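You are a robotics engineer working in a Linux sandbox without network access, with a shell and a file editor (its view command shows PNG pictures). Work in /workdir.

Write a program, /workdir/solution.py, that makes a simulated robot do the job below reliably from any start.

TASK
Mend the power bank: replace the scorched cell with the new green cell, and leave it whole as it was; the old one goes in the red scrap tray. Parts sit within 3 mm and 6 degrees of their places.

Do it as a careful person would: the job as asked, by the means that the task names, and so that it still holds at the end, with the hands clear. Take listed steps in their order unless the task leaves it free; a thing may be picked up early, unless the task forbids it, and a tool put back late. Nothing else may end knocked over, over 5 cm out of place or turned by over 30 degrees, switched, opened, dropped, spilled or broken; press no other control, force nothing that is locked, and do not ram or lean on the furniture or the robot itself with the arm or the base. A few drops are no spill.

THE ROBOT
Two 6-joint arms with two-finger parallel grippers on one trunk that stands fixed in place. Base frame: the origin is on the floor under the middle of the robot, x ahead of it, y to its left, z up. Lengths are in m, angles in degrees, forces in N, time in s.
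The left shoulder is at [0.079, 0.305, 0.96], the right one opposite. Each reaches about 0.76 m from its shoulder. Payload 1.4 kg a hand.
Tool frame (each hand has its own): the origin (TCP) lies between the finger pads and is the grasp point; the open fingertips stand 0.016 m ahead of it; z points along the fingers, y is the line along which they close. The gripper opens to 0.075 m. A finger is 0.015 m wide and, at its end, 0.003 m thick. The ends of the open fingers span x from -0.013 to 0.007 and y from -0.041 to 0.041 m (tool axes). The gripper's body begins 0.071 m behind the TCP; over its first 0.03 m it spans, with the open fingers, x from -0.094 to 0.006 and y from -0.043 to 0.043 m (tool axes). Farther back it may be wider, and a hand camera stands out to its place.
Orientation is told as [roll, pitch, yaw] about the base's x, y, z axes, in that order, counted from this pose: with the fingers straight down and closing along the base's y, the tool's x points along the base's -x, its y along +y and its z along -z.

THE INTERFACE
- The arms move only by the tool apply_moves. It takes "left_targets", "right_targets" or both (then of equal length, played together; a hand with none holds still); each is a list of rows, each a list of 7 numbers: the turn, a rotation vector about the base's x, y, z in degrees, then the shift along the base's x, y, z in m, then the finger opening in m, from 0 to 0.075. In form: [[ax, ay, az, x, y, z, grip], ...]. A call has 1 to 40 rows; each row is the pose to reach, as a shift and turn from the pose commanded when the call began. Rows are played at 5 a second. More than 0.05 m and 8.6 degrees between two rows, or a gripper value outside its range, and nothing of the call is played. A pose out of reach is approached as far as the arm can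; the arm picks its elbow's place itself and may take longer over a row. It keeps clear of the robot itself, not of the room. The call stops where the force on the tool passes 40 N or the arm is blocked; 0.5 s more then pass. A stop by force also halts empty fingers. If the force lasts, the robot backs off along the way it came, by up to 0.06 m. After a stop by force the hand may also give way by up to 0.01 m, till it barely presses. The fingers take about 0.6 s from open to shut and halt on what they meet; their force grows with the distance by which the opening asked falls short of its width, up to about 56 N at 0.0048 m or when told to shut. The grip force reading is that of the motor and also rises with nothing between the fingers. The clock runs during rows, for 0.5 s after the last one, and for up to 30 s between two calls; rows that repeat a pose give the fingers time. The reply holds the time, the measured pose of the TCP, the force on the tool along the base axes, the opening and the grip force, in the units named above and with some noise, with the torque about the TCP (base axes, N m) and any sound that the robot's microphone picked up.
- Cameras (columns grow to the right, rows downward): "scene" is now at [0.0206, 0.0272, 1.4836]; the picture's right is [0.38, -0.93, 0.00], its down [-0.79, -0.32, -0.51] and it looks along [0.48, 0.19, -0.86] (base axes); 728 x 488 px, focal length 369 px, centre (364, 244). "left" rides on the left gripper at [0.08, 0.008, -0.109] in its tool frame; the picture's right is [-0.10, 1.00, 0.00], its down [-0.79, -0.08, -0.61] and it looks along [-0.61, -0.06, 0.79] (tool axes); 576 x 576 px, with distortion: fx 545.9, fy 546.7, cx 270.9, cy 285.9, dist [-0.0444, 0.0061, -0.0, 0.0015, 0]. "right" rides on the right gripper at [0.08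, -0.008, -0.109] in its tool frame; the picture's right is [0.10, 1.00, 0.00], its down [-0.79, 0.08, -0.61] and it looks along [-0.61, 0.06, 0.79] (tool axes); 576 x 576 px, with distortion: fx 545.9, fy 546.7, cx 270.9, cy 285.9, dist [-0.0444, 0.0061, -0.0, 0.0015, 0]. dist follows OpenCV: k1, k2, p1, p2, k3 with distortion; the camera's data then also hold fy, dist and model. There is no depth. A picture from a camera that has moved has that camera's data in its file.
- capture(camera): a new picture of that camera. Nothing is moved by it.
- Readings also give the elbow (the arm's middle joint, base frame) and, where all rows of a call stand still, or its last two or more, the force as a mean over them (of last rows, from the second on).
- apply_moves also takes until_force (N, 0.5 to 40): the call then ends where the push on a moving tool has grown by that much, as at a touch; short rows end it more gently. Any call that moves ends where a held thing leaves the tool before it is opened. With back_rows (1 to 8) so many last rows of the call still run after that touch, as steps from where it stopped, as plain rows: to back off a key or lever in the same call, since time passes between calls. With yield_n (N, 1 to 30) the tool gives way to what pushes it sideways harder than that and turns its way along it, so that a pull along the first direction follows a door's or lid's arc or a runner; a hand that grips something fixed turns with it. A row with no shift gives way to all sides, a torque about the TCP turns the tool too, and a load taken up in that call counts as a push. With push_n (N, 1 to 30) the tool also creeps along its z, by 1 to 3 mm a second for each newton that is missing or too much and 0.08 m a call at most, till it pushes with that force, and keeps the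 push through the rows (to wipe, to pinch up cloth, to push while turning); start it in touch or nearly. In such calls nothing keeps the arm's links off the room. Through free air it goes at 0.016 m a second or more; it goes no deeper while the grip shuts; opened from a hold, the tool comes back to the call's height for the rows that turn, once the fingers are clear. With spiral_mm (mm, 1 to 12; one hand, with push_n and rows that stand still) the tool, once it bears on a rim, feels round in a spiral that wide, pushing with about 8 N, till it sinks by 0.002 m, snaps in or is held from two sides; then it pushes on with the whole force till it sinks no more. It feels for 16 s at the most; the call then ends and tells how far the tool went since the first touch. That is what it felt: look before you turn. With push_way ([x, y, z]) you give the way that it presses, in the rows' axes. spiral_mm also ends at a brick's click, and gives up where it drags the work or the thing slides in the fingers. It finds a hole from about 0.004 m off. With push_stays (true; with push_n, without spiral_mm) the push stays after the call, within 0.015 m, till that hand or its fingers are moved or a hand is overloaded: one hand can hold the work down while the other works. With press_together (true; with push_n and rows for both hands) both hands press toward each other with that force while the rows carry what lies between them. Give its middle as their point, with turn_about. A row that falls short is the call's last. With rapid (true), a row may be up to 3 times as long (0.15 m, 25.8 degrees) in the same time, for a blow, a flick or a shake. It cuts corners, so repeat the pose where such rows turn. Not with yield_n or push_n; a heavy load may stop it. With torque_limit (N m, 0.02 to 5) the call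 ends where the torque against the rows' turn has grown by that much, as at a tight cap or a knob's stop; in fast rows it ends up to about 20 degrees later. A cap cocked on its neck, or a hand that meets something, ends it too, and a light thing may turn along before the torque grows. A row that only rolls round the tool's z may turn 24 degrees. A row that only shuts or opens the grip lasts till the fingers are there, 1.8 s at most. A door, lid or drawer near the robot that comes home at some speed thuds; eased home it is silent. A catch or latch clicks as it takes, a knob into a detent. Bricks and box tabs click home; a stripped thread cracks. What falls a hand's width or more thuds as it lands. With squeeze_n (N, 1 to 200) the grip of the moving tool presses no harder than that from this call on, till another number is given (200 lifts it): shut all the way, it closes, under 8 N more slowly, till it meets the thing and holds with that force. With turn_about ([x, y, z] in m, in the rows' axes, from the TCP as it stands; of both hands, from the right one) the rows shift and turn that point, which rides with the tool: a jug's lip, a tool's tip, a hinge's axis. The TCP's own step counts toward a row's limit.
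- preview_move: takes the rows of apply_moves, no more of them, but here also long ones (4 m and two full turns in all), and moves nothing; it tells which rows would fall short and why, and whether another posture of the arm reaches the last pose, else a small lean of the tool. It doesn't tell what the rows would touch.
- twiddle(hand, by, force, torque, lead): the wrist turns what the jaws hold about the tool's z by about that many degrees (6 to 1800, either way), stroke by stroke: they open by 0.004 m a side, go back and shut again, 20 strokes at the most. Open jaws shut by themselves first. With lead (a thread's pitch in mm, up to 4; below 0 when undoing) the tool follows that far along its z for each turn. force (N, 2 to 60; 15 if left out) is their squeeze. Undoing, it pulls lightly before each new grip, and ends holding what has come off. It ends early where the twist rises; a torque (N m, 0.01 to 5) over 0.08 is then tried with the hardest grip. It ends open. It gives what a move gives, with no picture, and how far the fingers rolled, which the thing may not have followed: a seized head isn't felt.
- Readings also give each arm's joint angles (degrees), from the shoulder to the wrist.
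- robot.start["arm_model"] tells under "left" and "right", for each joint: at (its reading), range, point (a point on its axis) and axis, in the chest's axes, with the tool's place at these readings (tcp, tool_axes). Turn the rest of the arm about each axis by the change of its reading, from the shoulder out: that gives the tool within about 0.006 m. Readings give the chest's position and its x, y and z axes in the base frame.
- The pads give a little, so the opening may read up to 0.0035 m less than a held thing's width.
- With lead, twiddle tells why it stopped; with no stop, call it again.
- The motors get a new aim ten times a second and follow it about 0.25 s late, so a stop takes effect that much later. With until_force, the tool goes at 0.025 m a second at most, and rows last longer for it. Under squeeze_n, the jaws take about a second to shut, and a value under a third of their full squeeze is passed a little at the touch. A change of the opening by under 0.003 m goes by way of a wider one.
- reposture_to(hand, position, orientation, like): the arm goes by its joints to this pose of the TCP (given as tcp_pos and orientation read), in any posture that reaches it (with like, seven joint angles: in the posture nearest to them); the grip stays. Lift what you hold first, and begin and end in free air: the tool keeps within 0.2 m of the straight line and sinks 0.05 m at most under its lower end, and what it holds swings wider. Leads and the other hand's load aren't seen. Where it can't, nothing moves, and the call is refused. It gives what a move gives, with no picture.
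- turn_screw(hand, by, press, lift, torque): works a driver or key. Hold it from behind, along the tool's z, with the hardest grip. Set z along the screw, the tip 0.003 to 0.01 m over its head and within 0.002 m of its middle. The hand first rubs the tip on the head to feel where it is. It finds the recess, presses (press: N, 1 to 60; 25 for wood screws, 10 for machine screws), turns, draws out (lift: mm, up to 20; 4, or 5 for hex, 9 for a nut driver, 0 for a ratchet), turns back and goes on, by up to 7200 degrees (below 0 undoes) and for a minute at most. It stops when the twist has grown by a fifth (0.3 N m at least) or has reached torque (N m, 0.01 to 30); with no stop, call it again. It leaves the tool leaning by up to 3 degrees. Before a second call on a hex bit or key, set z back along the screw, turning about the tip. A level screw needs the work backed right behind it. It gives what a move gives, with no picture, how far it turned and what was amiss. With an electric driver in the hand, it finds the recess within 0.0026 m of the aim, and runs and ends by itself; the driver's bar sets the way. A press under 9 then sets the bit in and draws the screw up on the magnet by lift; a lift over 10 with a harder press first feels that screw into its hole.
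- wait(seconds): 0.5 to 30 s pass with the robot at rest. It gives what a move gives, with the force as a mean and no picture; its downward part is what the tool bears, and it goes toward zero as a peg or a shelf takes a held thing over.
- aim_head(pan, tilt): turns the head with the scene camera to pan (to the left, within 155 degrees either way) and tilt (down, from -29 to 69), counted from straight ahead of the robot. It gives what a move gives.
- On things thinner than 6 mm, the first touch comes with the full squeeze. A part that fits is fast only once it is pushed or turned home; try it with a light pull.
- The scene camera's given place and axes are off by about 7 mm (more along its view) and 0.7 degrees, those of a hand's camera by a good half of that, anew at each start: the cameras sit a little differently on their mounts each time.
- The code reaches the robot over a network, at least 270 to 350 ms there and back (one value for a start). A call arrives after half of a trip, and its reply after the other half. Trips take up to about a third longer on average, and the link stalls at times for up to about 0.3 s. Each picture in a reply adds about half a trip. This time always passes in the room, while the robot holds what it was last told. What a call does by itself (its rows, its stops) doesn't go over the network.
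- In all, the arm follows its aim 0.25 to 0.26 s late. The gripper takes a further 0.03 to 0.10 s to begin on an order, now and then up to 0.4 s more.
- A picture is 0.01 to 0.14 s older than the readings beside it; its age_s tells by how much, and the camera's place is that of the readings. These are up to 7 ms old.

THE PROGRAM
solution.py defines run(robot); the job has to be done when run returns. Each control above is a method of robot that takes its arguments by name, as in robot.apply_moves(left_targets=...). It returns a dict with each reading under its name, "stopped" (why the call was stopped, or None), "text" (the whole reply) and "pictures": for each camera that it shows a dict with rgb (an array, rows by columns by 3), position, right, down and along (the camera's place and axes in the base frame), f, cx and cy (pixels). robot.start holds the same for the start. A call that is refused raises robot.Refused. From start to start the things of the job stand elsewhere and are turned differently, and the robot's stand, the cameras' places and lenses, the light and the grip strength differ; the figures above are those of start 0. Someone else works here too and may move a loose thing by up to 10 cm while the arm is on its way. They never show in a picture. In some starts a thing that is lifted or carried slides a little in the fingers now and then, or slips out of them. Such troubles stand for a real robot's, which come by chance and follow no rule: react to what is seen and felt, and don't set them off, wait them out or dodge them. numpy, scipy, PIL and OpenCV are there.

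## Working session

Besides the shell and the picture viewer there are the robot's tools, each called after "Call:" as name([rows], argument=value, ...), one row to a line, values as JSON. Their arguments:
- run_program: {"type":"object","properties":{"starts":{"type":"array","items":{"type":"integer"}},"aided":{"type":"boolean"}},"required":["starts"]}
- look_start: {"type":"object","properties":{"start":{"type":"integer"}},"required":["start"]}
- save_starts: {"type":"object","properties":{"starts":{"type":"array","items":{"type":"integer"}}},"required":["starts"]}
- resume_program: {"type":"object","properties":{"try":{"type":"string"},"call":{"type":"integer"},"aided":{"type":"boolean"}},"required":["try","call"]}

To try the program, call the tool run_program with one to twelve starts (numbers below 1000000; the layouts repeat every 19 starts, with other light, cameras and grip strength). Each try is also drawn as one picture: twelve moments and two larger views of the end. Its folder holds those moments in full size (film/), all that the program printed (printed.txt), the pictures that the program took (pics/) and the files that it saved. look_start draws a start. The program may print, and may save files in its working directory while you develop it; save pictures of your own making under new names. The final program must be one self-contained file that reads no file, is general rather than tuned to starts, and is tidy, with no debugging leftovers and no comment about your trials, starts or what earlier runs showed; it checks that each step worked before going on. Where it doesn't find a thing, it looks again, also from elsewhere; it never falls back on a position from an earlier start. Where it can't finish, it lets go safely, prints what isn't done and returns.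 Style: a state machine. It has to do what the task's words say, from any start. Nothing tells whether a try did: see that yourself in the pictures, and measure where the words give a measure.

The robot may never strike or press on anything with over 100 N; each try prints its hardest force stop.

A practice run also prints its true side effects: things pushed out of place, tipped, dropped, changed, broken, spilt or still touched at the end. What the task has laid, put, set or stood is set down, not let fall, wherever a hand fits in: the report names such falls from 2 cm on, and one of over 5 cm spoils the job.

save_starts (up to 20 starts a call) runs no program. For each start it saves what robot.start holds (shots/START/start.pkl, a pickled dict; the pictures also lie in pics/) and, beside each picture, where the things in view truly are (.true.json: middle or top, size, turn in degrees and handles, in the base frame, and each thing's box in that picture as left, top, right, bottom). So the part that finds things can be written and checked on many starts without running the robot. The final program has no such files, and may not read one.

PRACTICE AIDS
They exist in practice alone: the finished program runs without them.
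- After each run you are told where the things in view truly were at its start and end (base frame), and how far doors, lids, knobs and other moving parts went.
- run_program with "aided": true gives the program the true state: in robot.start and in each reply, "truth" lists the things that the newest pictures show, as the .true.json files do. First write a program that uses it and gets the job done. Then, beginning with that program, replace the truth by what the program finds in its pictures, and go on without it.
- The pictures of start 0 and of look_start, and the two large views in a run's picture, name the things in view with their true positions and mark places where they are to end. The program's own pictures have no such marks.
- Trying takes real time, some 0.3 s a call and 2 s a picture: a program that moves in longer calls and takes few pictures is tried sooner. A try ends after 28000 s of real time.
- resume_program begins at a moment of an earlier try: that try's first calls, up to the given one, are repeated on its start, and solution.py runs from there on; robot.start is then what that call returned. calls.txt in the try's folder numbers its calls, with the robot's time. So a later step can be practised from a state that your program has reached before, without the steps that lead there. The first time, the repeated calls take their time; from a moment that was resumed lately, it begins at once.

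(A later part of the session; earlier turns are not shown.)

```bash
cd /workdir; cat src/30_things.py
```

```text
# ---------------------------------------------------------------------------
# The things of the job. Sizes are in millimetres. Each thing's frame has its
# origin under its middle, x along its length and z up.
# ---------------------------------------------------------------------------

def both(build):
    return [solid for side in (-1, 1) for solid in build(side)]


def walls(solid, thickness):
    """The four sides of a rounded box."""
    reaches = [solid.corners @ side for side in (X, Y, -X, -Y)]
    return [solid._replace(corners=solid.corners[reach > reach.max() - thickness * MM]) for reach in reaches]


SOCKETS = (-31.5, -10.5, 10.5, 31.5)
VISE = [box(GREY, (138.4, 70.3), (-0.3, 14.9), bevel=1), box(BLUE, (115.3, 29.8), (14.9, 38), bevel=0.5),
        rod(METAL, 7.8, (-46.9, -37.6), (0, 21.1), bevel=0.3, order=(0, 2, 1)),
        rod(METAL, 2.5, (-37.6, -26), (0, 21.1), trust=0, order=(0, 2, 1)),
        *both(lambda k: [box(GREY, (24, 23), (-0.3, 6.3), (79.4 * k, 0), bevel=0.5),
                         rod(METAL, 4.5, (6.3, 8.4), (81.9 * k, 0), bevel=0.5),
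                         box(GREY, (79.1, 12.4), (14.9, 28.1), (0, 23.5 * k), bevel=1),
                         box(RED, (75.7, 2), (14.9, 27), (0, 16 * k))])]
RACK = [box(BLACK, (109.2, 23.7), (38, 45.2), bevel=0.3),
        *both(lambda k: [box(BLACK, (9.8, 16), (45.2, 85.7), (49 * k, 0), bevel=0.3),
                         rod(METAL, 1.9, (85.7, 102.2), (49 * k, 0), bevel=1)])]
COVER = [box(BLUE, (115.4, 29.7), (0, 78.2), bevel=1, radius=3.5),
         *both(lambda k: [box(BLACK, (13.2, 5.65), (78.2, 78.3), (27 * k, 0)),
                          box(WHITE, (56, 0.1), (45, 51), (0, 14.85 * k), trust=0)])]
BOARD = [box(BLACK, (108, 21.6), (0, 7.6), bevel=0.3), box(GREEN, (87.7, 21.1), (7.6, 9)),
         box(GREY, (9.6, 9.6), (9, 12.4), bevel=0.7),
         *both(lambda k: [rod(METAL, 2.7, (7.6, 7.65), (49 * k, 0)),
                          box(METAL, (14.2, 6.7), (9, 17), (27.1 * k, 0), trust=0),
                          box(WHITE, (14.2, 6.7), (17, 17.1), (27.1 * k, 0)),
                          box(BLACK, (12, 4.7), (17.1, 17.15), (27.1 * k, 0))])]
BRIDGE = [box(ORANGE, (108, 21.65), (0, 9), bevel=0.3), box(METAL, (80.2, 7.1), (9, 9.1)),
          *[box(METAL, (8, 8), (-0.1, 0), (socket, 0)) for socket in SOCKETS],
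          *both(lambda k: [rod(METAL, 2.7, heights, (49 * k, 0)) for heights in ((9, 9.05), (-0.05, 0))])]
TRAY = [box(RED, (114, 84), (0, 4), radius=8, trust=0), *walls(box(RED, (115, 85), (0, 24), bevel=1.5, radius=8), 4.1)]
TRAY_FLOOR = 4 * MM
UPRIGHT, OVERTURNED = np.eye(4), turn(X * np.pi)
ON_SIDES, ON_ENDS = (both(lambda k: [turn(axis * k * 90 * DEG)]) for axis in (X, Y))
OPEN = 0.075
FINGERS_DOWN = np.diag([-1.0, 1.0, -1.0, 1.0])
BACK_OFF = unit(np.array([0.3, 0, -1]))
ARM_PLATE = [box(BLACK, (240, 834), (870, 895), (47, 0)),
             *both(lambda k: [box(BLACK, (100, 100), (895, 1020), (65, 302 * k))])]
HAND_BODY = [box(BLACK, (100, 96), (-101, -62), (-44, 0)), box(BLACK, (40, 50), (-135, -95), (85, 0)),
             box(BLACK, (60, 30), (-135, -105), (35, 0)), box(BLACK, (64, 64), (-200, -101), (-44.5, 0)),
             box(BLACK, (100, 100), (-280, -200), (-44.5, 0))]


def cell_solids(paint):
    return [rod(paint, 8.93, (0, 65), bevel=1.7), rod(WHITE if paint == GREEN else BLACK, 7, (65, 65.05)),
            rod(METAL, 3.6, (65, 65.2))]


@functools.lru_cache(maxsize=None)
def hand_shape(side, gap):
    """The fingers in the tool's frame at an opening in millimetres, as their camera sees them."""
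    blade = [(6, -0.1, 16), (6, 2.8, 16), (-7.9, -0.1, 15), (-7.9, 2.8, 15), (6, 7.6, -11.2),
             (6, 3.8, -54), (6, 7.6, -54), (-67.7, 2.6, -56), (-67.7, 7.6, -56)]
    root = [(6, 7.6, -11.2), (6, 3, -11.2), (6, 24.9, -53.6), (6, 24.9, -62), (6, 5, -62),
            (-70, 8, -56), (-70, 20, -62), (-70, 8, -62)]
    slider = box(BLACK, (4, 59), (-81, -62.8), (3.6, (gap / 2 - 5.55) * (1 if side == "left" else -1)))
    return Shape(slider, *both(lambda k: [Solid(np.add(part, gap / 2 * Y) * (1, k, 1) * MM, BLACK)
                                          for part in (blade, root)]), creases=0)


def skin(solids, spacing=12 * MM):
    """Points all over the solids' faces."""
    points = [corner for solid in solids for corner in solid.corners]
    for solid in solids:
        for triangle in solid.corners[ConvexHull(solid.corners).simplices]:
            count = int(np.ptp(triangle, axis=0).max() / spacing) + 1
            points += [(i, j, count - i - j) @ triangle / count for i in range(count + 1) for j in range(count + 1 - i)]
    points = np.array(points)
    return points[np.unique((points / spacing * 2).round(), axis=0, return_index=True)[1]]


@functools.lru_cache(maxsize=None)
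def hand_skin(gap):
    """Points on the hand, and the room that each needs: the farther from the fingertips, the more."""
    points = skin([*hand_shape("left", gap).solids[1:], *HAND_BODY])
    return points, np.interp(-points[:, 2], (0, 0.06, 0.28), (0, 3 * MM, 10 * MM))


def box_distance(points, low, high):
    """How far points are from a box; below zero inside it."""
    beyond = [np.maximum(low[..., axis] - points[..., axis], points[..., axis] - high[..., axis]) for axis in range(3)]
    return np.sqrt(np.sum(np.maximum(beyond, 0) ** 2, axis=0)) + np.minimum(np.max(beyond, axis=0), 0)


class Thing:
    """A rigid thing and what is known of it. Its pose is in the vise's frame; None while it is lost."""

    def __init__(self, name, solids, hue, rests=(UPRIGHT,), creases=0.3):
        self.name, self.solids, self.hue, self.rests = name, solids, hue, rests
        self.shape = Shape(*solids, creases=creases)
        self.low, self.high = self.shape.corners.min(axis=0), self.shape.corners.max(axis=0)
        self.boxes = [np.array([bound(solid.corners, axis=0) for solid in solids]) for bound in (np.min, np.max)]
        self.middle = self.high[2] / 2 * Z
        self.painted = {paint: np.vstack([solid.corners for solid in solids if solid.paint == paint])
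                        for paint in {hue, solids[0].paint}}
        self.round, self.tall = bool(self.high[0] < 0.01), bool(self.high[2] > 0.03)
        self.skin, self.seated = skin(solids), False
        self.pose, self.last_pose, self.hints = None, np.eye(4), []

    def lose(self, *hints):
        """Forget where it is, but for poses that are worth a look."""
        self.pose, self.last_pose, self.hints = None, self.pose, [self.pose, *hints]

    def distance(self, points):
        """How far points are from the box round the thing or, near it, from those round its solids."""
        points = carry(inv(self.pose), points)
        distance = box_distance(points, self.low, self.high)
        near = distance < 0.02
        if near.any():
            distance[near] = box_distance(points[near][:, None], *self.boxes).min(axis=1, initial=0.02)
        return distance

    def heading(self, placed):
        """The direction on the table of its longer side."""
        side = placed[:, 2 if self.round or abs(placed[2, 0]) > 0.7 else 0]
        return np.arctan2(side[1], side[0])

    def grounded(self, turned):
        """The pose in which it rests on the table turned like that, with its middle over the origin."""
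        placed = turned @ shift(*-self.middle)
        return shift(z=-carry(placed, self.shape.corners)[:, 2].min()) @ placed

    def settled(self, placed):
        """The pose in which it comes to rest on the table from this one."""
        up = max((placed[:3, :3] @ rest[2, :3] for rest in (*self.rests, *ON_SIDES)), key=lambda axis: axis[2])
        return shift(*carry(placed, self.middle)[:2]) @ self.grounded(turn(np.cross(up, Z)) @ pose(placed[:3, :3]))


class Grasp(NamedTuple):
    """A part's pose in the tool's frame, its width there, and whether it can leave and enter its seat like that.

    The fingers may close higher or lower by `leeway`, and open wider than the part by `slack`.
    """
    hold: np.ndarray
    width: float
    cost: float
    seats: bool
    leeway: float
    slack: float = 22 * MM

    @property
    def opening(self):
        return min(self.width + self.slack, OPEN)


class Shove(NamedTuple):
    """Moving a part that stays on the table: its axis that must be up, the tool's way and the part's last pose.

    All are seen from the part's first pose. The fingers may pinch it on the way, or close on a wall of it at the end.
    """
    up: np.ndarray
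    way: list
    outcome: np.ndarray
    opening: float
    cost: float
    pinching: bool = False
    wall: float = 0.0

    @property
    def hold(self):
        return inv(self.way[0])

    def seen_from(self, frame):
        return self._replace(up=self.up @ frame[:3, :3], way=inv(frame) @ self.way, outcome=inv(frame) @ self.outcome @ frame)


def pointing(heading, pitch):
    """The tool's turn with the camera behind and the fingers leaning forward from straight down."""
    return turn(Z * heading * DEG) @ turn(-Y * pitch * DEG) @ FINGERS_DOWN


def pinches(tip, width, pitches, best, side=UPRIGHT, cost=0.0, ahead=0.0, leeway=2.3):
    """Grasps that come against the z of `side` and close along its y, with the fingers' ends at `tip`."""
    def tool(heading, pitch):
        lean = shift(ahead * MM, 0, 7 * MM * abs(np.sin((pitch + 4) * DEG))) @ pointing(0, pitch)
        return shift(*np.multiply(tip, MM)) @ side @ turn(Z * heading * DEG) @ lean @ shift(1 * MM, 0, -15.5 * MM)

    return [Grasp(inv(tool(heading, pitch)), width * MM, cost + abs(pitch - best) / 8,
                  side is UPRIGHT and -30 < pitch < 40, leeway * MM)
            for heading in (0, 180) for pitch in pitches]


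def scoops():
    """One finger reaches into the cover that lies on a face, and raises its upper wall until both can close on it."""
    rim, hinge = np.array([0, 12.65, 0]) * MM, np.array([0, -14.85, 78.2]) * MM
    for lean in (25, 33, 41, 49, 57):
        side = turn(-X * (90 + lean) * DEG)
        depth, opening = 18 / np.cos(lean * DEG), 7 + 26 / np.sin(lean * DEG)
        tilts = [turn_about(hinge, X * tilt * DEG) for tilt in np.linspace(0, 90 - lean, 16)]
        swings = np.array([carry(tilt, rim) - rim for tilt in tilts])
        lags = np.maximum((swings[-1] - swings) @ side[:3, 1] + (opening / 2 - 4.1) * MM, -3 * MM)
        tip = rim / MM - carry(side, (0, opening / 2 - 3, depth))
        for grasp in pinches(tip, 0, (-10, 10, 30), 10, side, (49 - lean) ** 2 / 64):
            way = [shift(*swing + lag * side[:3, 1]) @ inv(grasp.hold) for swing, lag in zip(swings, lags)]
            yield Shove(Y, way, tilts[-1], opening * MM, grasp.cost, wall=2.2 * MM)


def lay_overs(lean):
    """The fingers pinch a strip that stands on its edge, leaning over by that much, and tip it onto its underside."""
    def tilted(tilt):
        return turn_about(np.array([0, -10.8, 9 * (tilt > 0)]) * MM, X * tilt * DEG)

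    start = tilted(lean)
    for grasp in pinches((0, 4, 5), 0, (-20, 0, 20, 35), 0, ON_SIDES[0]):
        way = [inv(start) @ shift(y=min(lean - tilt, 3) * MM) @ tilted(tilt) @ inv(grasp.hold)
               for tilt in np.arange(lean, -43, -3)]
        yield Shove(start[1, :3], way, inv(start) @ tilted(-90), 24 * MM, grasp.cost, pinching=True)


def tip_overs():
    """The fingers pinch the board that stands on its two sockets, and tip it until it leans on one edge."""
    tilts = [turn_about(np.array([0, -3.4, 17.1]) * MM, -X * tilt * DEG) for tilt in (*range(0, 36, 3), 49)]
    for grasp in pinches((0, 0, 5), 0, (-20, 0, 20, 35), 0, OVERTURNED):
        yield Shove(-Z, tilts[:-1] @ inv(grasp.hold), tilts[-1], 33 * MM, grasp.cost, pinching=True)


def pushes(part, placed):
    """For each side of the part and some distances, the ways for the fingertips to push it along the table."""
    for quarter, distance in itertools.product(range(4), (0.03, 0.07, 0.12, 0.17)):
        frame = turn(-Z * (part.heading(placed) + quarter * 90 * DEG)) @ placed
        low, high = (bound(carry(frame, part.skin), axis=0) for bound in (np.min, np.max))
        ways = []
        for heading, pitch, roll in itertools.product((0, 90, 180, 270), (-20, 0, 20, 35), (0, -35, 35)):
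            tool = turn(X * roll * DEG) @ pointing(heading, pitch)
            opening = 4 * MM if heading % 180 or roll else (high[1] - low[1]) / 2
            hand = carry(tool, hand_skin(round(opening / MM))[0])
            lift, back = 3 * MM - hand[:, 2].min(), carry(tool, BACK_OFF)
            tips, gap = hand[hand[:, 2] + lift < high[2]], 4 * MM + high[2] * max(back[0] / back[2], 0)
            touch = shift(low[0] - tips[:, 0].max(), (low[1] + high[1]) / 2 - tips[:, 1].mean(), lift) @ tool
            way = [shift(x) @ touch for x in np.r_[-gap:distance:6 * MM, distance, distance - gap]]
            cost = 5 + 10 * distance + 5 * bool(heading % 180 or roll) + abs(pitch - (20 if heading == 0 else 0)) / 10
            ways.append(Shove(Z, way, shift(distance), opening, cost).seen_from(frame))
        yield ways


class Part(Thing):
    """A part of the power bank. It is guided up to `guided` above its seat and can move sideways from `free` on."""

    def __init__(self, name, solids, hue, rests, grasps, turnovers, seat, guided, free, snaps=False):
        super().__init__(name, solids, hue, (UPRIGHT, OVERTURNED, *rests))
        self.grasps, self.seat, self.snaps = grasps, shift(*np.multiply(seat, MM)), snaps
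        self.turnovers = [shove.seen_from(turn(Z * spin)) for shove in turnovers for spin in (0, np.pi)]
        self.guided, self.free = guided * MM, free * MM
        self.pose, self.seated = self.seat, True

    def twins(self, placed):
        """The poses that can't be told from this one and offer other grasps."""
        if not self.round:
            return [placed]
        if abs(placed[2, 2]) < 0.7:
            return [placed @ turn(Z * (np.arctan2(placed[2, 1], placed[2, 0]) + spin * DEG)) for spin in (0, -20, 20)]
        square = placed @ turn(Z * np.arctan2(placed[0, 1], placed[0, 0]))
        return [square @ turn(Z * spin * DEG) for spin in ([0] if self.rise(placed) else range(0, 360, 15))]

    def rise(self, placed):
        """How far it has to be lifted from this pose to get free of the bank."""
        offset = placed[:3, 3] - self.seat[:3, 3]
        return max(self.free - offset[2], 0) if np.linalg.norm(offset[:2]) < 0.012 else 0


def cover():
    grasps = (pinches((0, 0, 50), 29.7, range(-55, 56, 10), 15, leeway=7)
              + pinches((0, 0, 28), 29.7, (-55, -45, -35, -10, 15, 35, 45, 55), 15, OVERTURNED, leeway=7))
    return Part("cover", COVER, BLUE, ON_SIDES + ON_ENDS, grasps, scoops(), (0, 0, 38), guided=66, free=74, snaps=True)


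def label_reversed(view, placed):
    """Whether the ends of the longer line of the cover's label show where they would with the cover upside down."""
    eye = inv(placed)[:3, 3]
    z, x = np.mgrid[19:59:0.5, -40:40:0.5]
    face = carry(placed, np.dstack([x, np.full_like(x, 14.85 * np.sign(eye[1])), z]) * MM)
    ink = cv2.morphologyEx(sample(view.rgb[..., 0], view.pixels(face)), cv2.MORPH_TOPHAT, np.ones((21, 1)))
    right, wrong = (ink[(np.abs(np.abs(x) - 24) < 4) & (np.abs(z - row) < 4)].mean() for row in (48, 30.2))
    return abs(unit(eye)[1]) > 0.35 and wrong > 1.6 * right + 0.5


def strip(name, solids, hue, level, snaps, leans=(0,), turnovers=()):
    """A flat part that slides down the two posts. On its edge, it can rest at any of the leans."""
    grasps = []
    for x in (0, -22, 22, -40, 40):
        grasps += [grasp._replace(seats=grasp.seats and abs(x) < 30)
                   for grasp in pinches((x, 0, 3), 21.4, range(-25, 46, 10), 5, cost=abs(x) / 5)]
        grasps += pinches((x, 0, 6), 21.4, (-20, 5, 30), 5, OVERTURNED, abs(x) / 5)
    rests = []
    for lean, side in itertools.product(leans, (-1, 1)):
        rests.append(turn(X * side * (90 + lean) * DEG))
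        grasps += pinches(5 * Z - lean / 5 * rests[-1][2, :3], 10.5 + lean / 4, (-20, 5, 30), 5, inv(rests[-1]))
    turnovers = itertools.chain(turnovers, *map(lay_overs, leans))
    return Part(name, solids, hue, rests, grasps, turnovers, (0, 0, level), 102.2 - level, 102.2 - level, snaps)


def cell(name, paint, socket):
    flank, grasps = turn(Y * 90 * DEG), []
    for pitch in (5, 15, 25, 35):
        grasps += pinches((0, 0, 46 + pitch / 15), 17.5, [pitch], 15, ahead=pitch / 10 - 1.5, leeway=6)
    for height in (14, 32, 51):
        grasps += pinches((-5.5, 0, height), 17.5, (-35, -15, 10, 35), 10, flank, 3 + abs(height - 32) / 20)
    grasps += pinches((-5.5, 0, 32.6), 65, (-35, -15, 10, 35), 10, flank @ turn(Z * 90 * DEG), 6)
    return Part(name, cell_solids(paint), paint, ON_ENDS, grasps, [], (socket, 0, 20.6), guided=24.6, free=80)


def spot(view, camera, thing, paint, rests=(UPRIGHT,), others=(), allowed=lambda point: True):
    """Ways for the thing to rest on the plane z = 0 and cover a patch of a paint: (overlap, pose), best first."""
    def on_level(pixel, height):
        ray = camera[:3, :3] @ np.r_[(pixel - view.centre) / view.focal, 1]
        return (camera[:3, 3] + ray * (height - camera[2, 3]) / min(ray[2], -1e-3))[:2]

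    def lay_over(patch, centre, rest):
        height = carry(rest, thing.middle)[2]
        placed = inv(camera) @ shift(*on_level(centre, height)) @ rest
        if not 0.05 < placed[2, 3] < 1.3:
            return 0, None
        outline = view.pixels(carry(placed, thing.painted[paint]))
        corner = outline.min(axis=0).round()
        size = np.minimum(np.ptp(outline, axis=0).astype(int) + 2, 600)
        stencil = cv2.fillConvexPoly(np.zeros(size[::-1], np.float32),
                                     cv2.convexHull((outline - corner).round().astype(np.int32)), 1)
        if not 0.1 * stencil.sum() < patch.sum() < 2.5 * stencil.sum():
            return 0, None
        window = (tuple(size + size // 2 * 2), tuple(corner + (size - 1) / 2 + 1))
        shared, unseen = (cv2.matchTemplate(cv2.getRectSubPix(mask, *window), stencil, cv2.TM_CCORR)
                          for mask in (patch, hidden))
        _, overlap, _, offset = cv2.minMaxLoc(shared / (stencil.sum() - 0.85 * unseen + patch.sum() - shared))
        return overlap, shift(*on_level(centre + offset - size // 2, height)) @ rest

    patches = view.patches[paint].copy()
    hidden = np.zeros_like(patches)
    for shape, placed in others:
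        hidden |= shape.silhouette(view, placed) > 0
        alike = shape.silhouette(view, placed, (paint,) if paint < BLACK else (BLUE, GREEN, BLACK, CHARRED, GREY))
        patches &= cv2.dilate(alike, np.ones((5, 5))) == 0
    count, labels, boxes, centres = cv2.connectedComponentsWithStats(cv2.dilate(np.uint8(patches), np.ones((3, 3))))
    hidden = np.pad(np.float32(hidden & (labels == 0)), 1, constant_values=1)
    largest = [label for label in 1 + np.argsort(-boxes[1:count, cv2.CC_STAT_AREA])
               if allowed(on_level(centres[label], thing.middle[2]))]
    found = []
    for label, rest in itertools.product(largest[:12], rests):
        patch = np.pad(np.float32(labels == label), 1)
        yaws = [0] if thing.round and abs(rest[2, 2]) > 0.5 else range(0, 180, 15)
        found.append(max((lay_over(patch, centres[label], thing.grounded(turn(Z * yaw * DEG) @ rest)) for yaw in yaws),
                         key=first))
    return sorted((entry for entry in found if entry[0] > 0.2), key=first, reverse=True)
```

```bash
cd /workdir; cat src/40_arm.py
```

```text
# ---------------------------------------------------------------------------
# An arm: where its tool truly is, and how to get it somewhere
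# ---------------------------------------------------------------------------

SQUEEZE = 35
FRICTION_LAG = np.array([0.11, 0.28, 0.14, 0.14, 0.2, 0.19]) * DEG
BACKLASH = np.array([0.135, 0, 0, 0, 0, 0]) * DEG
REVERSAL = 0.14 * DEG
UNMODELLED = spread(0.25, 0.9)


class Trouble(Exception):
    """A step did not go as it should."""


class Sight(NamedTuple):
    """Where a hand's camera was seen to be at some joint angles."""
    joints: np.ndarray
    faults: np.ndarray
    camera: np.ndarray
    noise: np.ndarray


class Arm:
    """Poses are in the frame in which the robot's base stands at `base`.

    The difference between read and true poses is learnt from sights of the
    vise, as a Gaussian process over the joint angles.
    """

    def __init__(self, robot, side):
        self.robot, self.side, self.base = robot, side, np.eye(4)
        start = robot.start
        model = start["arm_model"][side]
        chest = pose(Rotation.from_matrix(np.transpose(start["chest axes"])).as_matrix(), start["chest position"])
        self.used = np.ptp(model["range"], axis=1) > 0
        self.zero = np.radians(model["at"])[self.used]
        self.limits = np.radians(model["range"])[self.used].T + np.array([[4], [-4]]) * DEG
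        self.limits[0, 2] = 28 * DEG
        self.pivots = carry(chest, model["point"])[self.used]
        self.axes = unit(np.array(model["axis"])[self.used] @ chest[:3, :3].T)
        self.tool = chest @ pose(Rotation.from_matrix(np.transpose(model["tool_axes"])).as_matrix(), model["tcp"])
        ball = 0.05 * unit(np.array(list(itertools.product((-1, 0, 1), repeat=3))))
        self.limbs = [Shape(Solid(np.vstack([one + ball, two + ball]), METAL), spacing=1)
                      for one, two in zip(self.pivots, self.pivots[1:])] + [Shape(*moved(HAND_BODY, self.tool))]
        self.sights, self.grip = [], OPEN
        self.load = self.hold = self.first_hold = None
        self.motors, self.drag, self.heard = self.zero, np.zeros(6), ""
        self.note(start)
        self.command = self.motors
        self.mount = self.given_mount = inv(self.pose) @ View(start["pictures"][side]).pose
        self.mount_errors = []

    @property
    def shoulder(self):
        return carry(self.base, self.pivots[0])

    def links(self, joints):
        """For each joint, how the link that it turns has moved from its place in the arm's model."""
        link = self.base
        for pivot, axis, angle in zip(self.pivots, self.axes, joints - self.zero):
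            swing = turn(axis * angle)
            swing[:3, 3] = pivot - swing[:3, :3] @ pivot
            link = link @ swing
            yield link

    def forward(self, joints):
        """The tool's pose by the arm's model, and its twist for each joint."""
        links = np.array(list(self.links(joints)))
        axes, pivots = np.einsum("kij,nkj->nki", links[:, :3, :3], [self.axes, self.pivots])
        tool = links[-1] @ self.tool
        return tool, np.hstack([axes, np.cross(axes, tool[:3, 3] - pivots - links[:, :3, 3])]).T

    def outline(self):
        """(shape, pose) of the arm's limbs and its hand."""
        return [*zip(self.limbs, self.links(self.joints)), (hand_shape(self.side, round(self.gap / MM)), self.pose)]

    def solve(self, target, joints, limited=True):
        """Joint angles at which the model's tool is at the target, or None."""
        for _ in range(25):
            tool, twists = self.forward(joints)
            miss = difference(target, tool)
            if np.abs(miss).max() < 2e-5:
                return joints
            step = np.linalg.solve(twists.T @ twists + 1e-6 * np.eye(6), twists.T @ miss)
            before, joints = joints, joints + step * min(1, 0.5 / np.abs(step).max())
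            if limited:
                joints = np.clip(joints, *self.limits)
                if np.abs(joints - before).max() < 0.05 * min(np.abs(step).max(), 0.5):
                    break
        return None

    def faults(self, joints):
        """Twists of the tool from joint offsets, sag, a misplaced base and a misplaced wrist, at likely sizes."""
        tool, twists = self.forward(joints)
        wrist = turn(-twists[:3, 5] * joints[5])[:3, :3] @ tool[:3, :3]
        return np.column_stack([twists * np.array([0.7, 0.9, 1.2, 2.5, 2.5, 2.5]) * DEG, twists * twists[5] * 2 * DEG,
                                np.r_[Z, np.cross(Z, tool[:3, 3])] * 2 * DEG,
                                np.vstack([np.zeros((3, 6)), np.hstack([10 * np.eye(3), 1.5 * wrist])]) * MM])

    def kinship(self, joints, others):
        """Covariance between the error at these joint angles and the errors of the sights."""
        apart = (joints - [other.joints for other in others]) / np.radians([30, 30, 30, 30, 30, 60])
        near = np.exp(-0.5 * np.sum(apart ** 2, axis=1))
        return self.faults(joints) @ np.vstack([other.faults for other in others]).T + np.kron(near, UNMODELLED)

    def error(self, joints):
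        """The likeliest change from the model's tool pose to the true one."""
        return self.kinship(joints, self.sights) @ self.weights if self.sights else np.zeros(6)

    def doubt(self, placed):
        """Covariance, in the frame of `placed`, of where it seems to be from the hand."""
        faults = self.faults(self.joints)
        covariance = faults @ faults.T + UNMODELLED + spread(0.1, 0.3)
        if self.sights:
            shared = self.kinship(self.joints, self.sights)
            covariance -= shared @ self.precision @ shared.T
        change = adjoint(inv(placed) @ shift(*self.pose[:3, 3]))
        return change @ covariance @ change.T

    def learn(self, camera, covariance):
        """Add a measured pose of the hand's camera; older ones count for less and less."""
        self.sights = [sight._replace(noise=sight.noise + spread(0.02, 0.08)) for sight in self.sights]
        self.sights.append(Sight(self.joints, self.faults(self.joints), camera, covariance + spread(0.05, 0.15)))
        del self.sights[8:-50]
        self.precision = np.linalg.inv(np.vstack([self.kinship(sight.joints, self.sights) for sight in self.sights])
                                       + block_diag(*[sight.noise for sight in self.sights]))
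        if self.mount_errors:
            self.mount = from_twist(np.median(self.mount_errors, axis=0)) @ self.given_mount
        self.weights = self.precision @ np.concatenate(
            [difference(sight.camera @ inv(self.mount), self.forward(sight.joints)[0]) for sight in self.sights])
        self.update_pose()

    def pose_at(self, joints):
        return nudged(self.forward(joints)[0], self.error(joints))

    def update_pose(self):
        self.pose = self.pose_at(self.joints)
        if self.load:
            self.load.pose = self.pose @ self.hold

    def correct_depth(self, rise):
        """Touch has shown the load to be that much higher: move it along the camera's line of sight."""
        sight = self.hold[:3, 3] - self.mount[:3, 3]
        self.hold = self.first_hold = shift(*sight * rise / (self.pose[2, :3] @ sight)) @ self.hold
        self.update_pose()

    def joints_for(self, target, joints=np.radians([0, 20, 100, 45, 90, 0]), rounds=3):
        """Joint angles that truly put the tool at the target, or None if it is out of reach."""
        for _ in range(rounds):
            joints = self.solve(nudged(target, -self.error(joints)), joints)
            if joints is None:
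                break
        return joints

    def note(self, reply):
        """Take in a reply's readings; the tool's pose and the joint angles refine each other."""
        side = self.side
        axes = Rotation.from_euler("xyz", reply[side + "_orientation"], degrees=True).as_matrix()
        read = self.base @ pose(axes, reply[side + "_tcp_pos"]) @ FINGERS_DOWN
        angles = np.radians(reply[side + "_joint angles"])[self.used]
        tool, twists = self.forward(angles)
        gain = twists.T @ np.linalg.inv(twists @ twists.T + spread(0.03, 0.05) / (0.03 * DEG) ** 2)
        motors = angles + gain @ difference(read, tool)
        self.drag = np.clip(self.drag + (motors - self.motors) / REVERSAL, -1, 1)
        self.motors, self.joints = motors, motors - BACKLASH * self.drag
        self.gap, self.squeeze = reply[side + "_finger_gap"], reply[side + "_grip_force"]
        self.heard += "".join(line for line in reply["text"].splitlines() if "heard" in line)
        self.update_pose()

    def play(self, path, touching=False):
        """Go through joint angles, leading each joint by what friction will hold it back."""
        for begin in range(0, len(path), 40):
            commands, drag, last = [], self.drag, self.joints
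            for joints in path[begin:begin + 40]:
                drag, last = np.clip(drag + (joints - last) / REVERSAL, -1, 1), joints
                commands.append(joints + (BACKLASH + FRICTION_LAG) * drag)
            self.send(commands)
            if not touching:
                self.command = (self.command + self.motors + FRICTION_LAG * self.drag) / 2

    def send(self, commands, **options):
        origin, *tools = (inv(self.base) @ self.forward(joints)[0] for joints in (self.command, *commands))
        rows = [[*(difference(tool, origin) / (DEG, DEG, DEG, 1, 1, 1)).tolist(), float(self.grip)] for tool in tools]
        reply = self.robot.apply_moves(**{self.side + "_targets": rows}, **options)
        self.note(reply)
        hindered = reply["stopped"] or "out of reach" in reply["text"] and "kept from its goal"
        self.command = self.motors if hindered else commands[-1]
        trace("move", self, reply, len(rows))
        if hindered:
            raise Trouble(f"the {self.side} arm was {hindered}")

    def follow(self, tools, touching=False):
        path = [self.joints]
        for tool in tools:
            path.append(self.joints_for(tool, path[-1]))
            if path[-1] is None:
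                raise Trouble(f"the way is out of the {self.side} arm's reach")
        self.play(path[1:] + path[-1:], touching)

    def sweep(self, corners, step):
        """Joint angles on the way that turns all joints evenly from each of the postures to the next."""
        path = []
        for start, end in zip(corners, corners[1:]):
            speeds = [(self.forward(joints)[1] @ (end - start)).reshape(2, 3) for joints in np.linspace(start, end, 3)]
            count = int((np.linalg.norm(speeds, axis=2) / (6 * DEG, step)).max()) + 2
            path += list(np.linspace(start, end, count))
        return path

    def glide(self, target, step=0.015, touching=False):
        """Go straight to the target, that far in each row."""
        way = difference(target, self.pose)
        count = int(max(np.linalg.norm(way[3:]) / step, np.linalg.norm(way[:3]) / (5 * DEG))) + 1
        self.follow([nudged(self.pose, way * share) for share in np.arange(1, count + 1) / count], touching)

    def settle(self, target, within, step=0.015):
        """Glide to the target and correct until the tool is about that near it."""
        for count in range(6):
            self.glide(target, step)
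            miss = np.linalg.norm(difference(target, self.pose) * (0.05, 0.05, 0.05, 1, 1, 1))
            if miss < within + count * 0.1 * MM:
                return
            if miss > 6 * MM and count >= 2:
                raise Trouble(f"something holds the {self.side} arm back")

        """Work the fingers with the joints slack, so that the jolt doesn't move them on."""
        self.grip = opening
        for _ in range(4):
            self.send([self.motors] * 5, squeeze_n=SQUEEZE)
            if abs(self.gap - opening) < 1 * MM or not opening and self.squeeze > SQUEEZE / 3:
                break
```

```bash
cd /workdir; cat src/50_bench.py
```

```text
# ---------------------------------------------------------------------------
# The bench: where everything is, as the cameras tell it
# ---------------------------------------------------------------------------

TABLE_HEIGHT, TABLE_MARGIN = 0.73, 0.03
RIM_HEIGHT = 0.045
GOOD_MATCH, SURE_MATCH = 0.5, 0.7
SAMPLES = 4000
GRID_STEP, GRID_HALF = 4 * MM, 125
GRID = np.dstack([*np.mgrid[-GRID_HALF:GRID_HALF, -GRID_HALF:GRID_HALF], np.zeros((2 * GRID_HALF,) * 2)]) * GRID_STEP


def grid_index(points):
    index = np.clip(np.round(points[..., :2] / GRID_STEP).astype(int) + GRID_HALF, 0, 2 * GRID_HALF - 1)
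    return index[..., 0], index[..., 1]


def depth_within(mask):
    """For each square of the grid, how far it is from the nearest one outside the mask."""
    return cv2.distanceTransform(np.uint8(mask), cv2.DIST_L2, 5) * GRID_STEP


def cheapest(costs, count, apart):
    """(cost, point) of the cheapest squares of the grid that are that far apart."""
    costs, found = costs.copy(), []
    while len(found) < count and costs.min() < np.inf:
        best = np.unravel_index(costs.argmin(), costs.shape)
        found.append((costs[best], GRID[best]))
        costs[np.linalg.norm(GRID - GRID[best], axis=2) < apart] = np.inf
    return found


def level_spread(placed, degrees, millimetres):
    """Covariance, in its own frame, of a thing that may have turned and shifted that much on the table."""
    change = adjoint(pose(placed[:3, :3].T))
    return change @ spread((0.3, 0.3, degrees), (millimetres, millimetres, 0.5)) @ change.T


class Look(NamedTuple):
    """A picture, its camera's pose, the robot's parts in it, and the doubt about a pose seen in it."""
    view: View
    camera: np.ndarray
    own: list
    doubt: object


class Bench:
    """All poses are in the vise's frame, whose y points away from the robot."""

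    def __init__(self, robot):
        self.robot = robot
        self.arms = [Arm(robot, side) for side in ("left", "right")]
        self.vise, self.rack = Thing("vise", VISE, BLUE), Thing("rack", RACK, BLACK)
        self.vise.pose = self.rack.pose = np.eye(4)
        self.plate = Thing("plate of the arms", ARM_PLATE, BLACK)
        self.tray = Thing("scrap tray", TRAY, RED, creases=0)
        self.cover = cover()
        self.board = strip("charging board", BOARD, GREEN, 94.7, snaps=True, leans=(0, 41), turnovers=tip_overs())
        self.bridge = strip("contact bridge", BRIDGE, ORANGE, 85.7, snaps=False)
        self.cells = [cell("cell", GREEN, socket) for socket in SOCKETS]
        self.old, self.new = cell("scorched cell", CHARRED, 0), cell("new cell", GREEN, 0)
        self.old.pose, self.new.pose, self.new.seated = None, None, False
        self.bare = np.ones(GRID.shape[:2], bool)
        self.heights = self.inland = np.zeros(GRID.shape[:2])
        self.walls = (-np.inf, np.inf)
        eye, along = (np.array(robot.start["pictures"]["scene"][key]) for key in ("position", "along"))
        self.set_frame(shift(*eye + along * (TABLE_HEIGHT - eye[2]) / along[2]) @ turn(-Z * np.arctan2(*along[:2])))

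    def set_frame(self, vise):
        """Take the vise to stand like that in the robot's frame. Until it is seen, that is where the head looks."""
        self.plate.pose = inv(vise)
        for arm in self.arms:
            arm.base = self.plate.pose
            arm.update_pose()

    def things(self, *but):
        """The things whose places are known."""
        every = [self.vise, self.rack, self.plate, self.tray, self.cover, self.board, self.bridge,
                 self.old, self.new, *self.cells]
        return [thing for thing in every if thing.pose is not None and thing not in but]

    def around(self, look, *but):
        return look.own + [(thing.shape, inv(look.camera) @ thing.pose) for thing in self.things(*but)]

    def picture(self, camera):
        return View(self.robot.capture(camera=camera)["pictures"][camera])

    def arms_from_head(self, view):
        """(shape, pose) of the arms' parts in the frame of the head's camera."""
        return [(shape, inv(arm.base @ view.pose) @ placed) for arm in self.arms for shape, placed in arm.outline()]

    def find_bank(self, view):
        """Set up the vise's frame from a picture of the head's that shows the closed bank."""
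        camera, own = shift(z=-TABLE_HEIGHT) @ view.pose, self.arms_from_head(view)
        whole = Thing("power bank", VISE + moved(COVER, self.cover.seat), BLUE)
        for overlap, placed in spot(view, camera, whole, BLUE, others=own)[:3]:
            if placed[:2, 1] @ placed[:2, 3] < 0:
                placed = placed @ turn(Z * np.pi)
            found = fit(view, whole.shape, inv(camera) @ placed, spread((0.1, 0.1, 8), (6, 6, 1)), own)
            trace("note", "bank", overlap, found.match, found.support)
            if overlap > 0.55 and found.match > 0.6 and found.support > 20:
                self.set_frame(view.pose @ found.pose)
                return True
        return False

    def fit_vise(self, look):
        """Fit the vise together with what is snapped fast to it."""
        fast = (self.vise, self.rack, *(part for part in (self.board, self.cover) if part.seated))
        return fit(look.view, joined(fast), inv(look.camera), 2 * look.doubt(np.eye(4)), self.around(look, *fast))

    def look_from_head(self, point=(0, -0.04, 0)):
        way = carry(inv(self.plate.pose), point) - self.robot.start["pictures"]["scene"]["position"] * Z
        self.robot.aim_head(pan=float(np.arctan2(way[1], way[0]) / DEG),
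                            tilt=float(min(np.arcsin(-unit(way)[2]) / DEG + 2, 68)))
        view = self.picture("scene")
        own = self.arms_from_head(view)
        look = Look(view, self.plate.pose @ view.pose, own, lambda placed: spread((0.4, 0.4, 1), 4))
        found = self.fit_vise(look)
        trace("note", "head vise", found.match, found.support)
        if found.match > GOOD_MATCH:
            look = Look(view, inv(found.pose), own, lambda placed: spread(0.3, 1))
        return look

    def look_from_hand(self, arm, load_shows=True):
        """Take a picture, and learn from it how the camera sits on the hand and where the hand is."""
        view, fingers = self.picture(arm.side), hand_shape(arm.side, round(arm.gap / MM * 2) / 2)
        if not arm.load and len(arm.mount_errors) < 9:
            found = fit(view, fingers, inv(arm.given_mount), spread(0.4, 3))
            trace("note", "mount", found.match, tw(inv(arm.given_mount @ found.pose)))
            if found.match > GOOD_MATCH:
                arm.mount_errors.append(to_twist(inv(arm.given_mount @ found.pose)))
        look = Look(view, arm.pose @ arm.mount, [(fingers, inv(arm.mount))], arm.doubt)
        if arm.load and load_shows:
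            self.measure_hold(look, arm)
        found = self.fit_vise(look)
        trace("vise", self, arm, look, found)
        if found.match > GOOD_MATCH and found.support > 25:
            covariance = np.linalg.inv(found.information + np.linalg.inv(spread(10, 50)))
            change = adjoint(shift(*-arm.pose[:3, 3]))
            arm.learn(inv(found.pose @ from_twist(covariance @ found.gradient)), 3 * change @ covariance @ change.T)
        return look._replace(camera=arm.pose @ arm.mount)

    def measure_hold(self, look, arm):
        """Find how the load sits between the fingers, where it may have slid and turned."""
        def held(play):
            return fit(look.view, part.shape, inv(arm.mount) @ arm.first_hold, change @ play @ change.T, others)

        part, others = arm.load, self.around(look, arm.load)
        change = adjoint(inv(arm.first_hold) @ shift(z=10 * MM))
        near, wide = held(spread(0.8, 0.7)), held(spread((1.5, 8, 1.5), (4, 0.7, 4)))
        if max(near.match, wide.match) < 0.6:
            far = held(spread((1, 8, 1), (4, 0.5, 8)))
            wide = far if far.match > wide.match + 0.08 else wide
        trace("hold", self, arm, look, near, wide)
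        outlines = [look.view.pixels(carry(found.pose, part.shape.corners)) for found in (near, wide)]
        slid = max(np.ptp(bound(outlines, axis=1), axis=0).max() for bound in (np.min, np.max)) > 5
        if slid and wide.match > max(near.match + 0.08, 0.4):
            arm.hold = arm.first_hold = arm.mount @ wide.pose
        elif near.match > 0.35:
            arm.hold = arm.mount @ near.pose
        arm.update_pose()

    def showing(self, look, thing, placed):
        """Some pixels at which the thing would show at a pose in the camera's frame, and its paint at each."""
        rows, columns = np.nonzero(thing.shape.silhouette(look.view, placed))
        pixels = np.random.default_rng(0).permutation(np.column_stack([columns, rows]))[:SAMPLES]
        rays = np.column_stack([(pixels - look.view.centre) / look.view.focal, np.ones(len(pixels))])
        depth, solid = thing.shape.cast(placed, rays)
        shown = depth < 9
        for shape, where in self.around(look, thing):
            shown &= shape.cast(where, rays)[0] > depth
        return (pixels[shown, 1], pixels[shown, 0]), thing.shape.paints[solid[shown]]

    def tinge(self, look, thing, placed):
        """How much more of its hue the thing's coloured body shows than the picture does at large."""
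        pixels, paints = self.showing(look, thing, placed)
        tinge = look.view.tinge[..., thing.hue]
        shown = tinge[pixels][paints == thing.hue] - np.median(tinge)
        return shown.mean() if len(shown) > 0.15 * len(paints) else np.nan

    def markings(self, look, thing, placed):
        """At most 1: how blotchy and brown a charred thing is, or how well another's label and contacts lack its hue."""
        pixels, paints = self.showing(look, thing, placed)
        if not len(paints):
            return 0
        if thing.hue == CHARRED:
            brown = look.view.tinge[..., ORANGE] - look.view.tinge[..., RED]
            shown = len(paints) / min(np.count_nonzero(thing.shape.silhouette(look.view, placed)), SAMPLES)
            foreign = (look.view.patches[GREEN] | look.view.patches[BLUE])[pixels].mean()
            return min(brown[pixels].std() / 0.021 - 1, 4 * shown - 1, 1) - 3 * foreign
        tinge, width = look.view.tinge[..., thing.hue], int(0.02 * look.view.focal[0] / max(placed[2, 3], 0.1))
        lack, marked = (cv2.dilate(tinge, np.ones((width, width))) - tinge)[pixels], paints != thing.hue
        return unit(lack - lack.mean()) @ unit(marked - marked.mean())

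    def fit_thing(self, look, thing, guess, covariance):
        """Fit the thing near the guess; where its hue is lacking it does not match at all."""
        found = fit(look.view, thing.shape, inv(look.camera) @ guess, covariance + look.doubt(guess),
                    self.around(look, thing))
        pale = thing.hue != CHARRED and self.tinge(look, thing, found.pose) < 0.04
        return found._replace(match=0) if pale else found

    def measure(self, look, thing, covariance, least=GOOD_MATCH):
        """If the thing is about where it is thought to be, take the pose in which it is seen."""
        found = self.fit_thing(look, thing, thing.pose, covariance)
        trace("measure", self, thing, look, thing.pose, found, found.match > least)
        if found.match > least:
            thing.pose = look.camera @ found.pose
        return found.match > least

    def clashes(self, thing, placed):
        """From 0 to 2: how clearly the thing would float at that pose, or be inside something."""
        if isinstance(thing, Part) and thing.rise(placed):
            return 0
        points, core = carry(placed, thing.skin), carry(placed, np.outer((0.3, 1, 1.7), thing.middle))
        return (int(not -5 * MM < min(points[:, 2].min(), self.clearance(points, thing).min()) < 0.015)
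                + int(thing.round and min(other.distance(core).min() for other in self.things(thing)) < 3 * MM))

    def sighting(self, look, thing, guess, covariance):
        """Fit a lost thing near the guess: (how likely it is to be there, its pose, the fit)."""
        found = self.fit_thing(look, thing, guess, covariance)
        before, flip = thing.last_pose, turn_about(thing.middle, X * np.pi)
        if (thing.hue == CHARRED and look.camera @ found.pose[:, 2] @ before[:, 2] < 0
                or thing is self.cover and label_reversed(look.view, found.pose)):
            found = found._replace(pose=found.pose @ flip)
        placed = look.camera @ found.pose
        spin = np.arctan2(*before[:3, 0] @ placed[:3, 1::-1])
        placed = placed @ turn(Z * (spin if thing.round else np.round(spin / np.pi) * np.pi))
        pixels, paints = self.showing(look, thing, found.pose)
        painted = np.any([look.view.patches[paint][pixels] for paint in thing.painted], axis=0)
        size = np.linalg.norm(thing.high - thing.low) * look.view.focal[0] / max(found.pose[2, 3], 0.1)
        score = (found.match * found.support / (found.support + 1 + size / 50) + 0.5 * self.markings(look, thing, found.pose)
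                 + 0.4 * painted.sum() / (len(paints) + 10) - 0.6 * self.clashes(thing, placed)
                 + 0.1 * placed[2, :3] @ before[2, :3] - bool(thing.hints) * np.linalg.norm((placed - before)[:2, 3]))
        return score, placed, found

    def askew_sighting(self, look, thing, placed):
        """The same for a thing that may lean or lie on something, and so be nearer than it seems."""
        change = adjoint(shift(*thing.middle))
        for share in (1, 0.3):
            nearer = np.r_[0, 0, 0, 0.08 * (inv(placed) @ look.camera)[:3, 3]]
            score, placed, found = self.sighting(
                look, thing, placed, share * (change @ spread(7, 2) @ change.T + np.outer(nearer, nearer)))
        return score - 0.15, placed, found

    def discover(self, look, thing, tumbled=True, least=0.55):
        """Look for the thing anywhere on the table: upright, or any way up if it may have tumbled."""
        def allowed(point):
            return (self.inland[grid_index(point)] < 0.05 + thing.high[0]
                    or tumbled and np.linalg.norm(point - thing.last_pose[:2, 3]) < 0.2)

        paints, rests, guesses = (thing.painted, thing.rests, thing.hints[:]) if tumbled else ([thing.hue], [UPRIGHT], [])
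        for paint in paints:
            spots = spot(look.view, look.camera, thing, paint, rests, self.around(look, thing), allowed)
            guesses += [shift(z=TRAY_FLOOR * self.in_tray(thing, placed)) @ placed for _, placed in spots[:2 + len(rests)]]
        sightings = sorted((self.sighting(look, thing, guess, level_spread(guess, 8, 4)) for guess in guesses), key=first)
        if len(rests) > 1:
            sightings += [self.askew_sighting(look, thing, placed) for _, placed, _ in sightings[-3:]]
        sightings = [(score, placed, found) for score, placed, found in sightings if score > least and found.match > 0.43]
        trace("sightings", self, thing, look, sightings)
        if sightings:
            thing.pose = max(sightings, key=first)[1]
        return bool(sightings)

    def track(self, look, thing):
        """Whether the thing is still about where it was. Its pose becomes the one seen; else it is lost."""
        before, ends = thing.pose, [thing.low, thing.high]
        if self.measure(look, thing, level_spread(before, 3, 5), SURE_MATCH):
            return True
        thing.lose()
        if self.discover(look, thing) and np.abs(carry(thing.pose, ends) - carry(before, ends)).max() > 0.015:
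            thing.pose, thing.hints = None, [before, thing.pose]
        return thing.pose is not None

    def loose(self):
        """The things of the job that lie about on the table."""
        return [thing for thing in self.things(self.vise, self.rack, self.plate, self.old, *(arm.load for arm in self.arms))
                if not thing.seated]

    def notice_moves(self, look):
        """Follow loose things that are no longer seen where they were, but somewhere else."""
        for thing in self.loose():
            before = thing.last_pose = thing.pose
            if not self.measure(look, thing, level_spread(before, 2, 3)):
                self.discover(look, thing, tumbled=False, least=0.85)
            if not 0.015 < np.linalg.norm((thing.pose - before)[:3, 3]) < 0.13:
                thing.pose = before
            trace("note", "MOVED " + thing.name) if thing.pose is not before else None

    def in_tray(self, thing, placed):
        tray = self.tray
        return tray in self.things(thing) and np.all(np.abs(carry(inv(tray.pose) @ placed, thing.middle))[:2] < tray.high[:2])

    def landing(self, part):
        """Where the part would first meet something if it fell straight down."""
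        placed, points = part.pose, carry(part.pose, part.skin)
        while min(points[:, 2].min(), self.clearance(points, part).min()) > 1 * MM:
            placed, points = shift(z=-2 * MM) @ placed, points - 2 * MM * Z
        return placed

    def lookouts(self, thing):
        """Points to look at for a lost thing: first those near its last place and hidden from the head."""
        costs = np.linalg.norm((GRID - thing.last_pose[:3, 3])[..., :2], axis=2) + 0.15 * self.bare
        costs[(self.clearance(GRID + 0.02 * Z) < 0.015) | (depth_within(~self.bare) > 0.08)] = np.inf
        return [point + 0.02 * Z for _, point in cheapest(costs, 14, 0.09)]

    def map_table(self, look):
        """Find the bare table top: what is smooth, of one tint and joined to the ground round the vise.

        `inland` tells how deep each square of the table lies inside something unknown.
        """
        smooth = cv2.GaussianBlur(look.view.rgb, (0, 0), 1.2)
        rough = np.sqrt(np.sum(np.square(np.gradient(np.log(smooth + 15), axis=(0, 1))), axis=(0, 3)))
        pixels = look.view.pixels(carry(inv(look.camera), GRID))
        ring = (np.abs(np.linalg.norm(GRID / (0.12, 0.08, 1), axis=2) - 1) < 0.05) & look.view.shows(pixels)
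        columns, rows = pixels[ring].astype(int).T
        tint = chroma(smooth)
        even = (rough < 0.05) & (np.linalg.norm(tint - np.median(tint[rows, columns], axis=0), axis=2) < 0.06)
        _, labels = cv2.connectedComponents(cv2.morphologyEx(np.uint8(even), cv2.MORPH_OPEN, np.ones((5, 5))),
                                            connectivity=4)
        bare = np.isin(labels, labels[rows, columns]) & (labels > 0)
        self.bare = (sample(np.float32(bare), pixels) > 0.5) & look.view.shows(pixels)
        table = cv2.fillConvexPoly(np.zeros(GRID.shape[:2]), cv2.convexHull(cv2.findNonZero(np.uint8(self.bare))), 1)
        on_table = (depth_within(table == 0) < TABLE_MARGIN) & (np.abs(GRID).max(axis=2) < 0.49)
        self.inland = np.where(on_table, depth_within(~self.bare & ~self.covered(look)), np.inf)

    def from_edge(self):
        """How far each square of the grid is from the table's edge."""
        return depth_within(self.inland < np.inf) - TABLE_MARGIN

    def covered(self, look):
        """The squares of the grid that known things hide."""
        known = np.max([thing.shape.silhouette(look.view, inv(look.camera) @ thing.pose) for thing in self.things()], axis=0)
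        return sample(cv2.dilate(known, np.ones((13, 13))), look.view.pixels(carry(inv(look.camera), GRID))) > 0

    def map_heights(self, look):
        """Take whatever is neither bare nor a known thing to be in the way: low near the robot, tall beyond the vise.

        A wall may stand wherever the table and the room of the shoulders end.
        """
        unknown = cv2.morphologyEx(np.uint8(~self.bare & ~self.covered(look)), cv2.MORPH_CLOSE, np.ones((51, 1)))
        beyond = GRID[..., 1] > 0.045
        depth = depth_within(~self.bare & (~self.covered(look) | (unknown > 0) & beyond))
        self.heights = np.where(beyond, np.interp(depth, (0.01, 0.145), (0, 0.27)), np.interp(depth, (0.006, 0.014), (0, 0.05)))
        free = [*GRID[self.bare, 0], *(arm.shoulder[0] + side for arm in self.arms for side in (-0.18, 0.18))]
        self.walls = min(free), max(free)

    def greens(self, look, cells):
        greens = np.array([self.tinge(look, one, inv(look.camera) @ one.seat) for one in cells])
        trace("note", "greens", greens)
        return greens

    def find_scorched(self, look):
        """The socket's cell that alone is not green is the scorched one."""
        greens = self.greens(look, self.cells)
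        worst, second = np.argsort(greens)[:2]
        if np.isnan(greens).any() or greens[worst] > 0.4 * greens[second] or greens[second] < 0.2:
            return False
        self.old.pose = self.old.seat = self.new.seat = self.cells.pop(worst).seat
        return True

    def clearance(self, points, *but, berth=0.0):
        """How far each point is from everything but the table, less a berth round loose cells and the robot.

        The rim of something unknown may be just its shadow, so it counts as very near but not as touched.
        """
        heights = self.heights[grid_index(points)]
        above = np.maximum(points[..., 2] - heights, np.select([heights == 0, heights < RIM_HEIGHT], [1, 2 * MM], -1))
        return np.min([thing.distance(points) - berth * (thing.round and not thing.seated or thing is self.plate)
                       for thing in self.things(*but)]
                      + [above, points[..., 0] - self.walls[0], self.walls[1] - points[..., 0]], axis=0)


@functools.lru_cache(maxsize=None)
def joined(things):
    return Shape(*[solid for thing in things for solid in moved(thing.solids, getattr(thing, "seat", thing.pose))])
```

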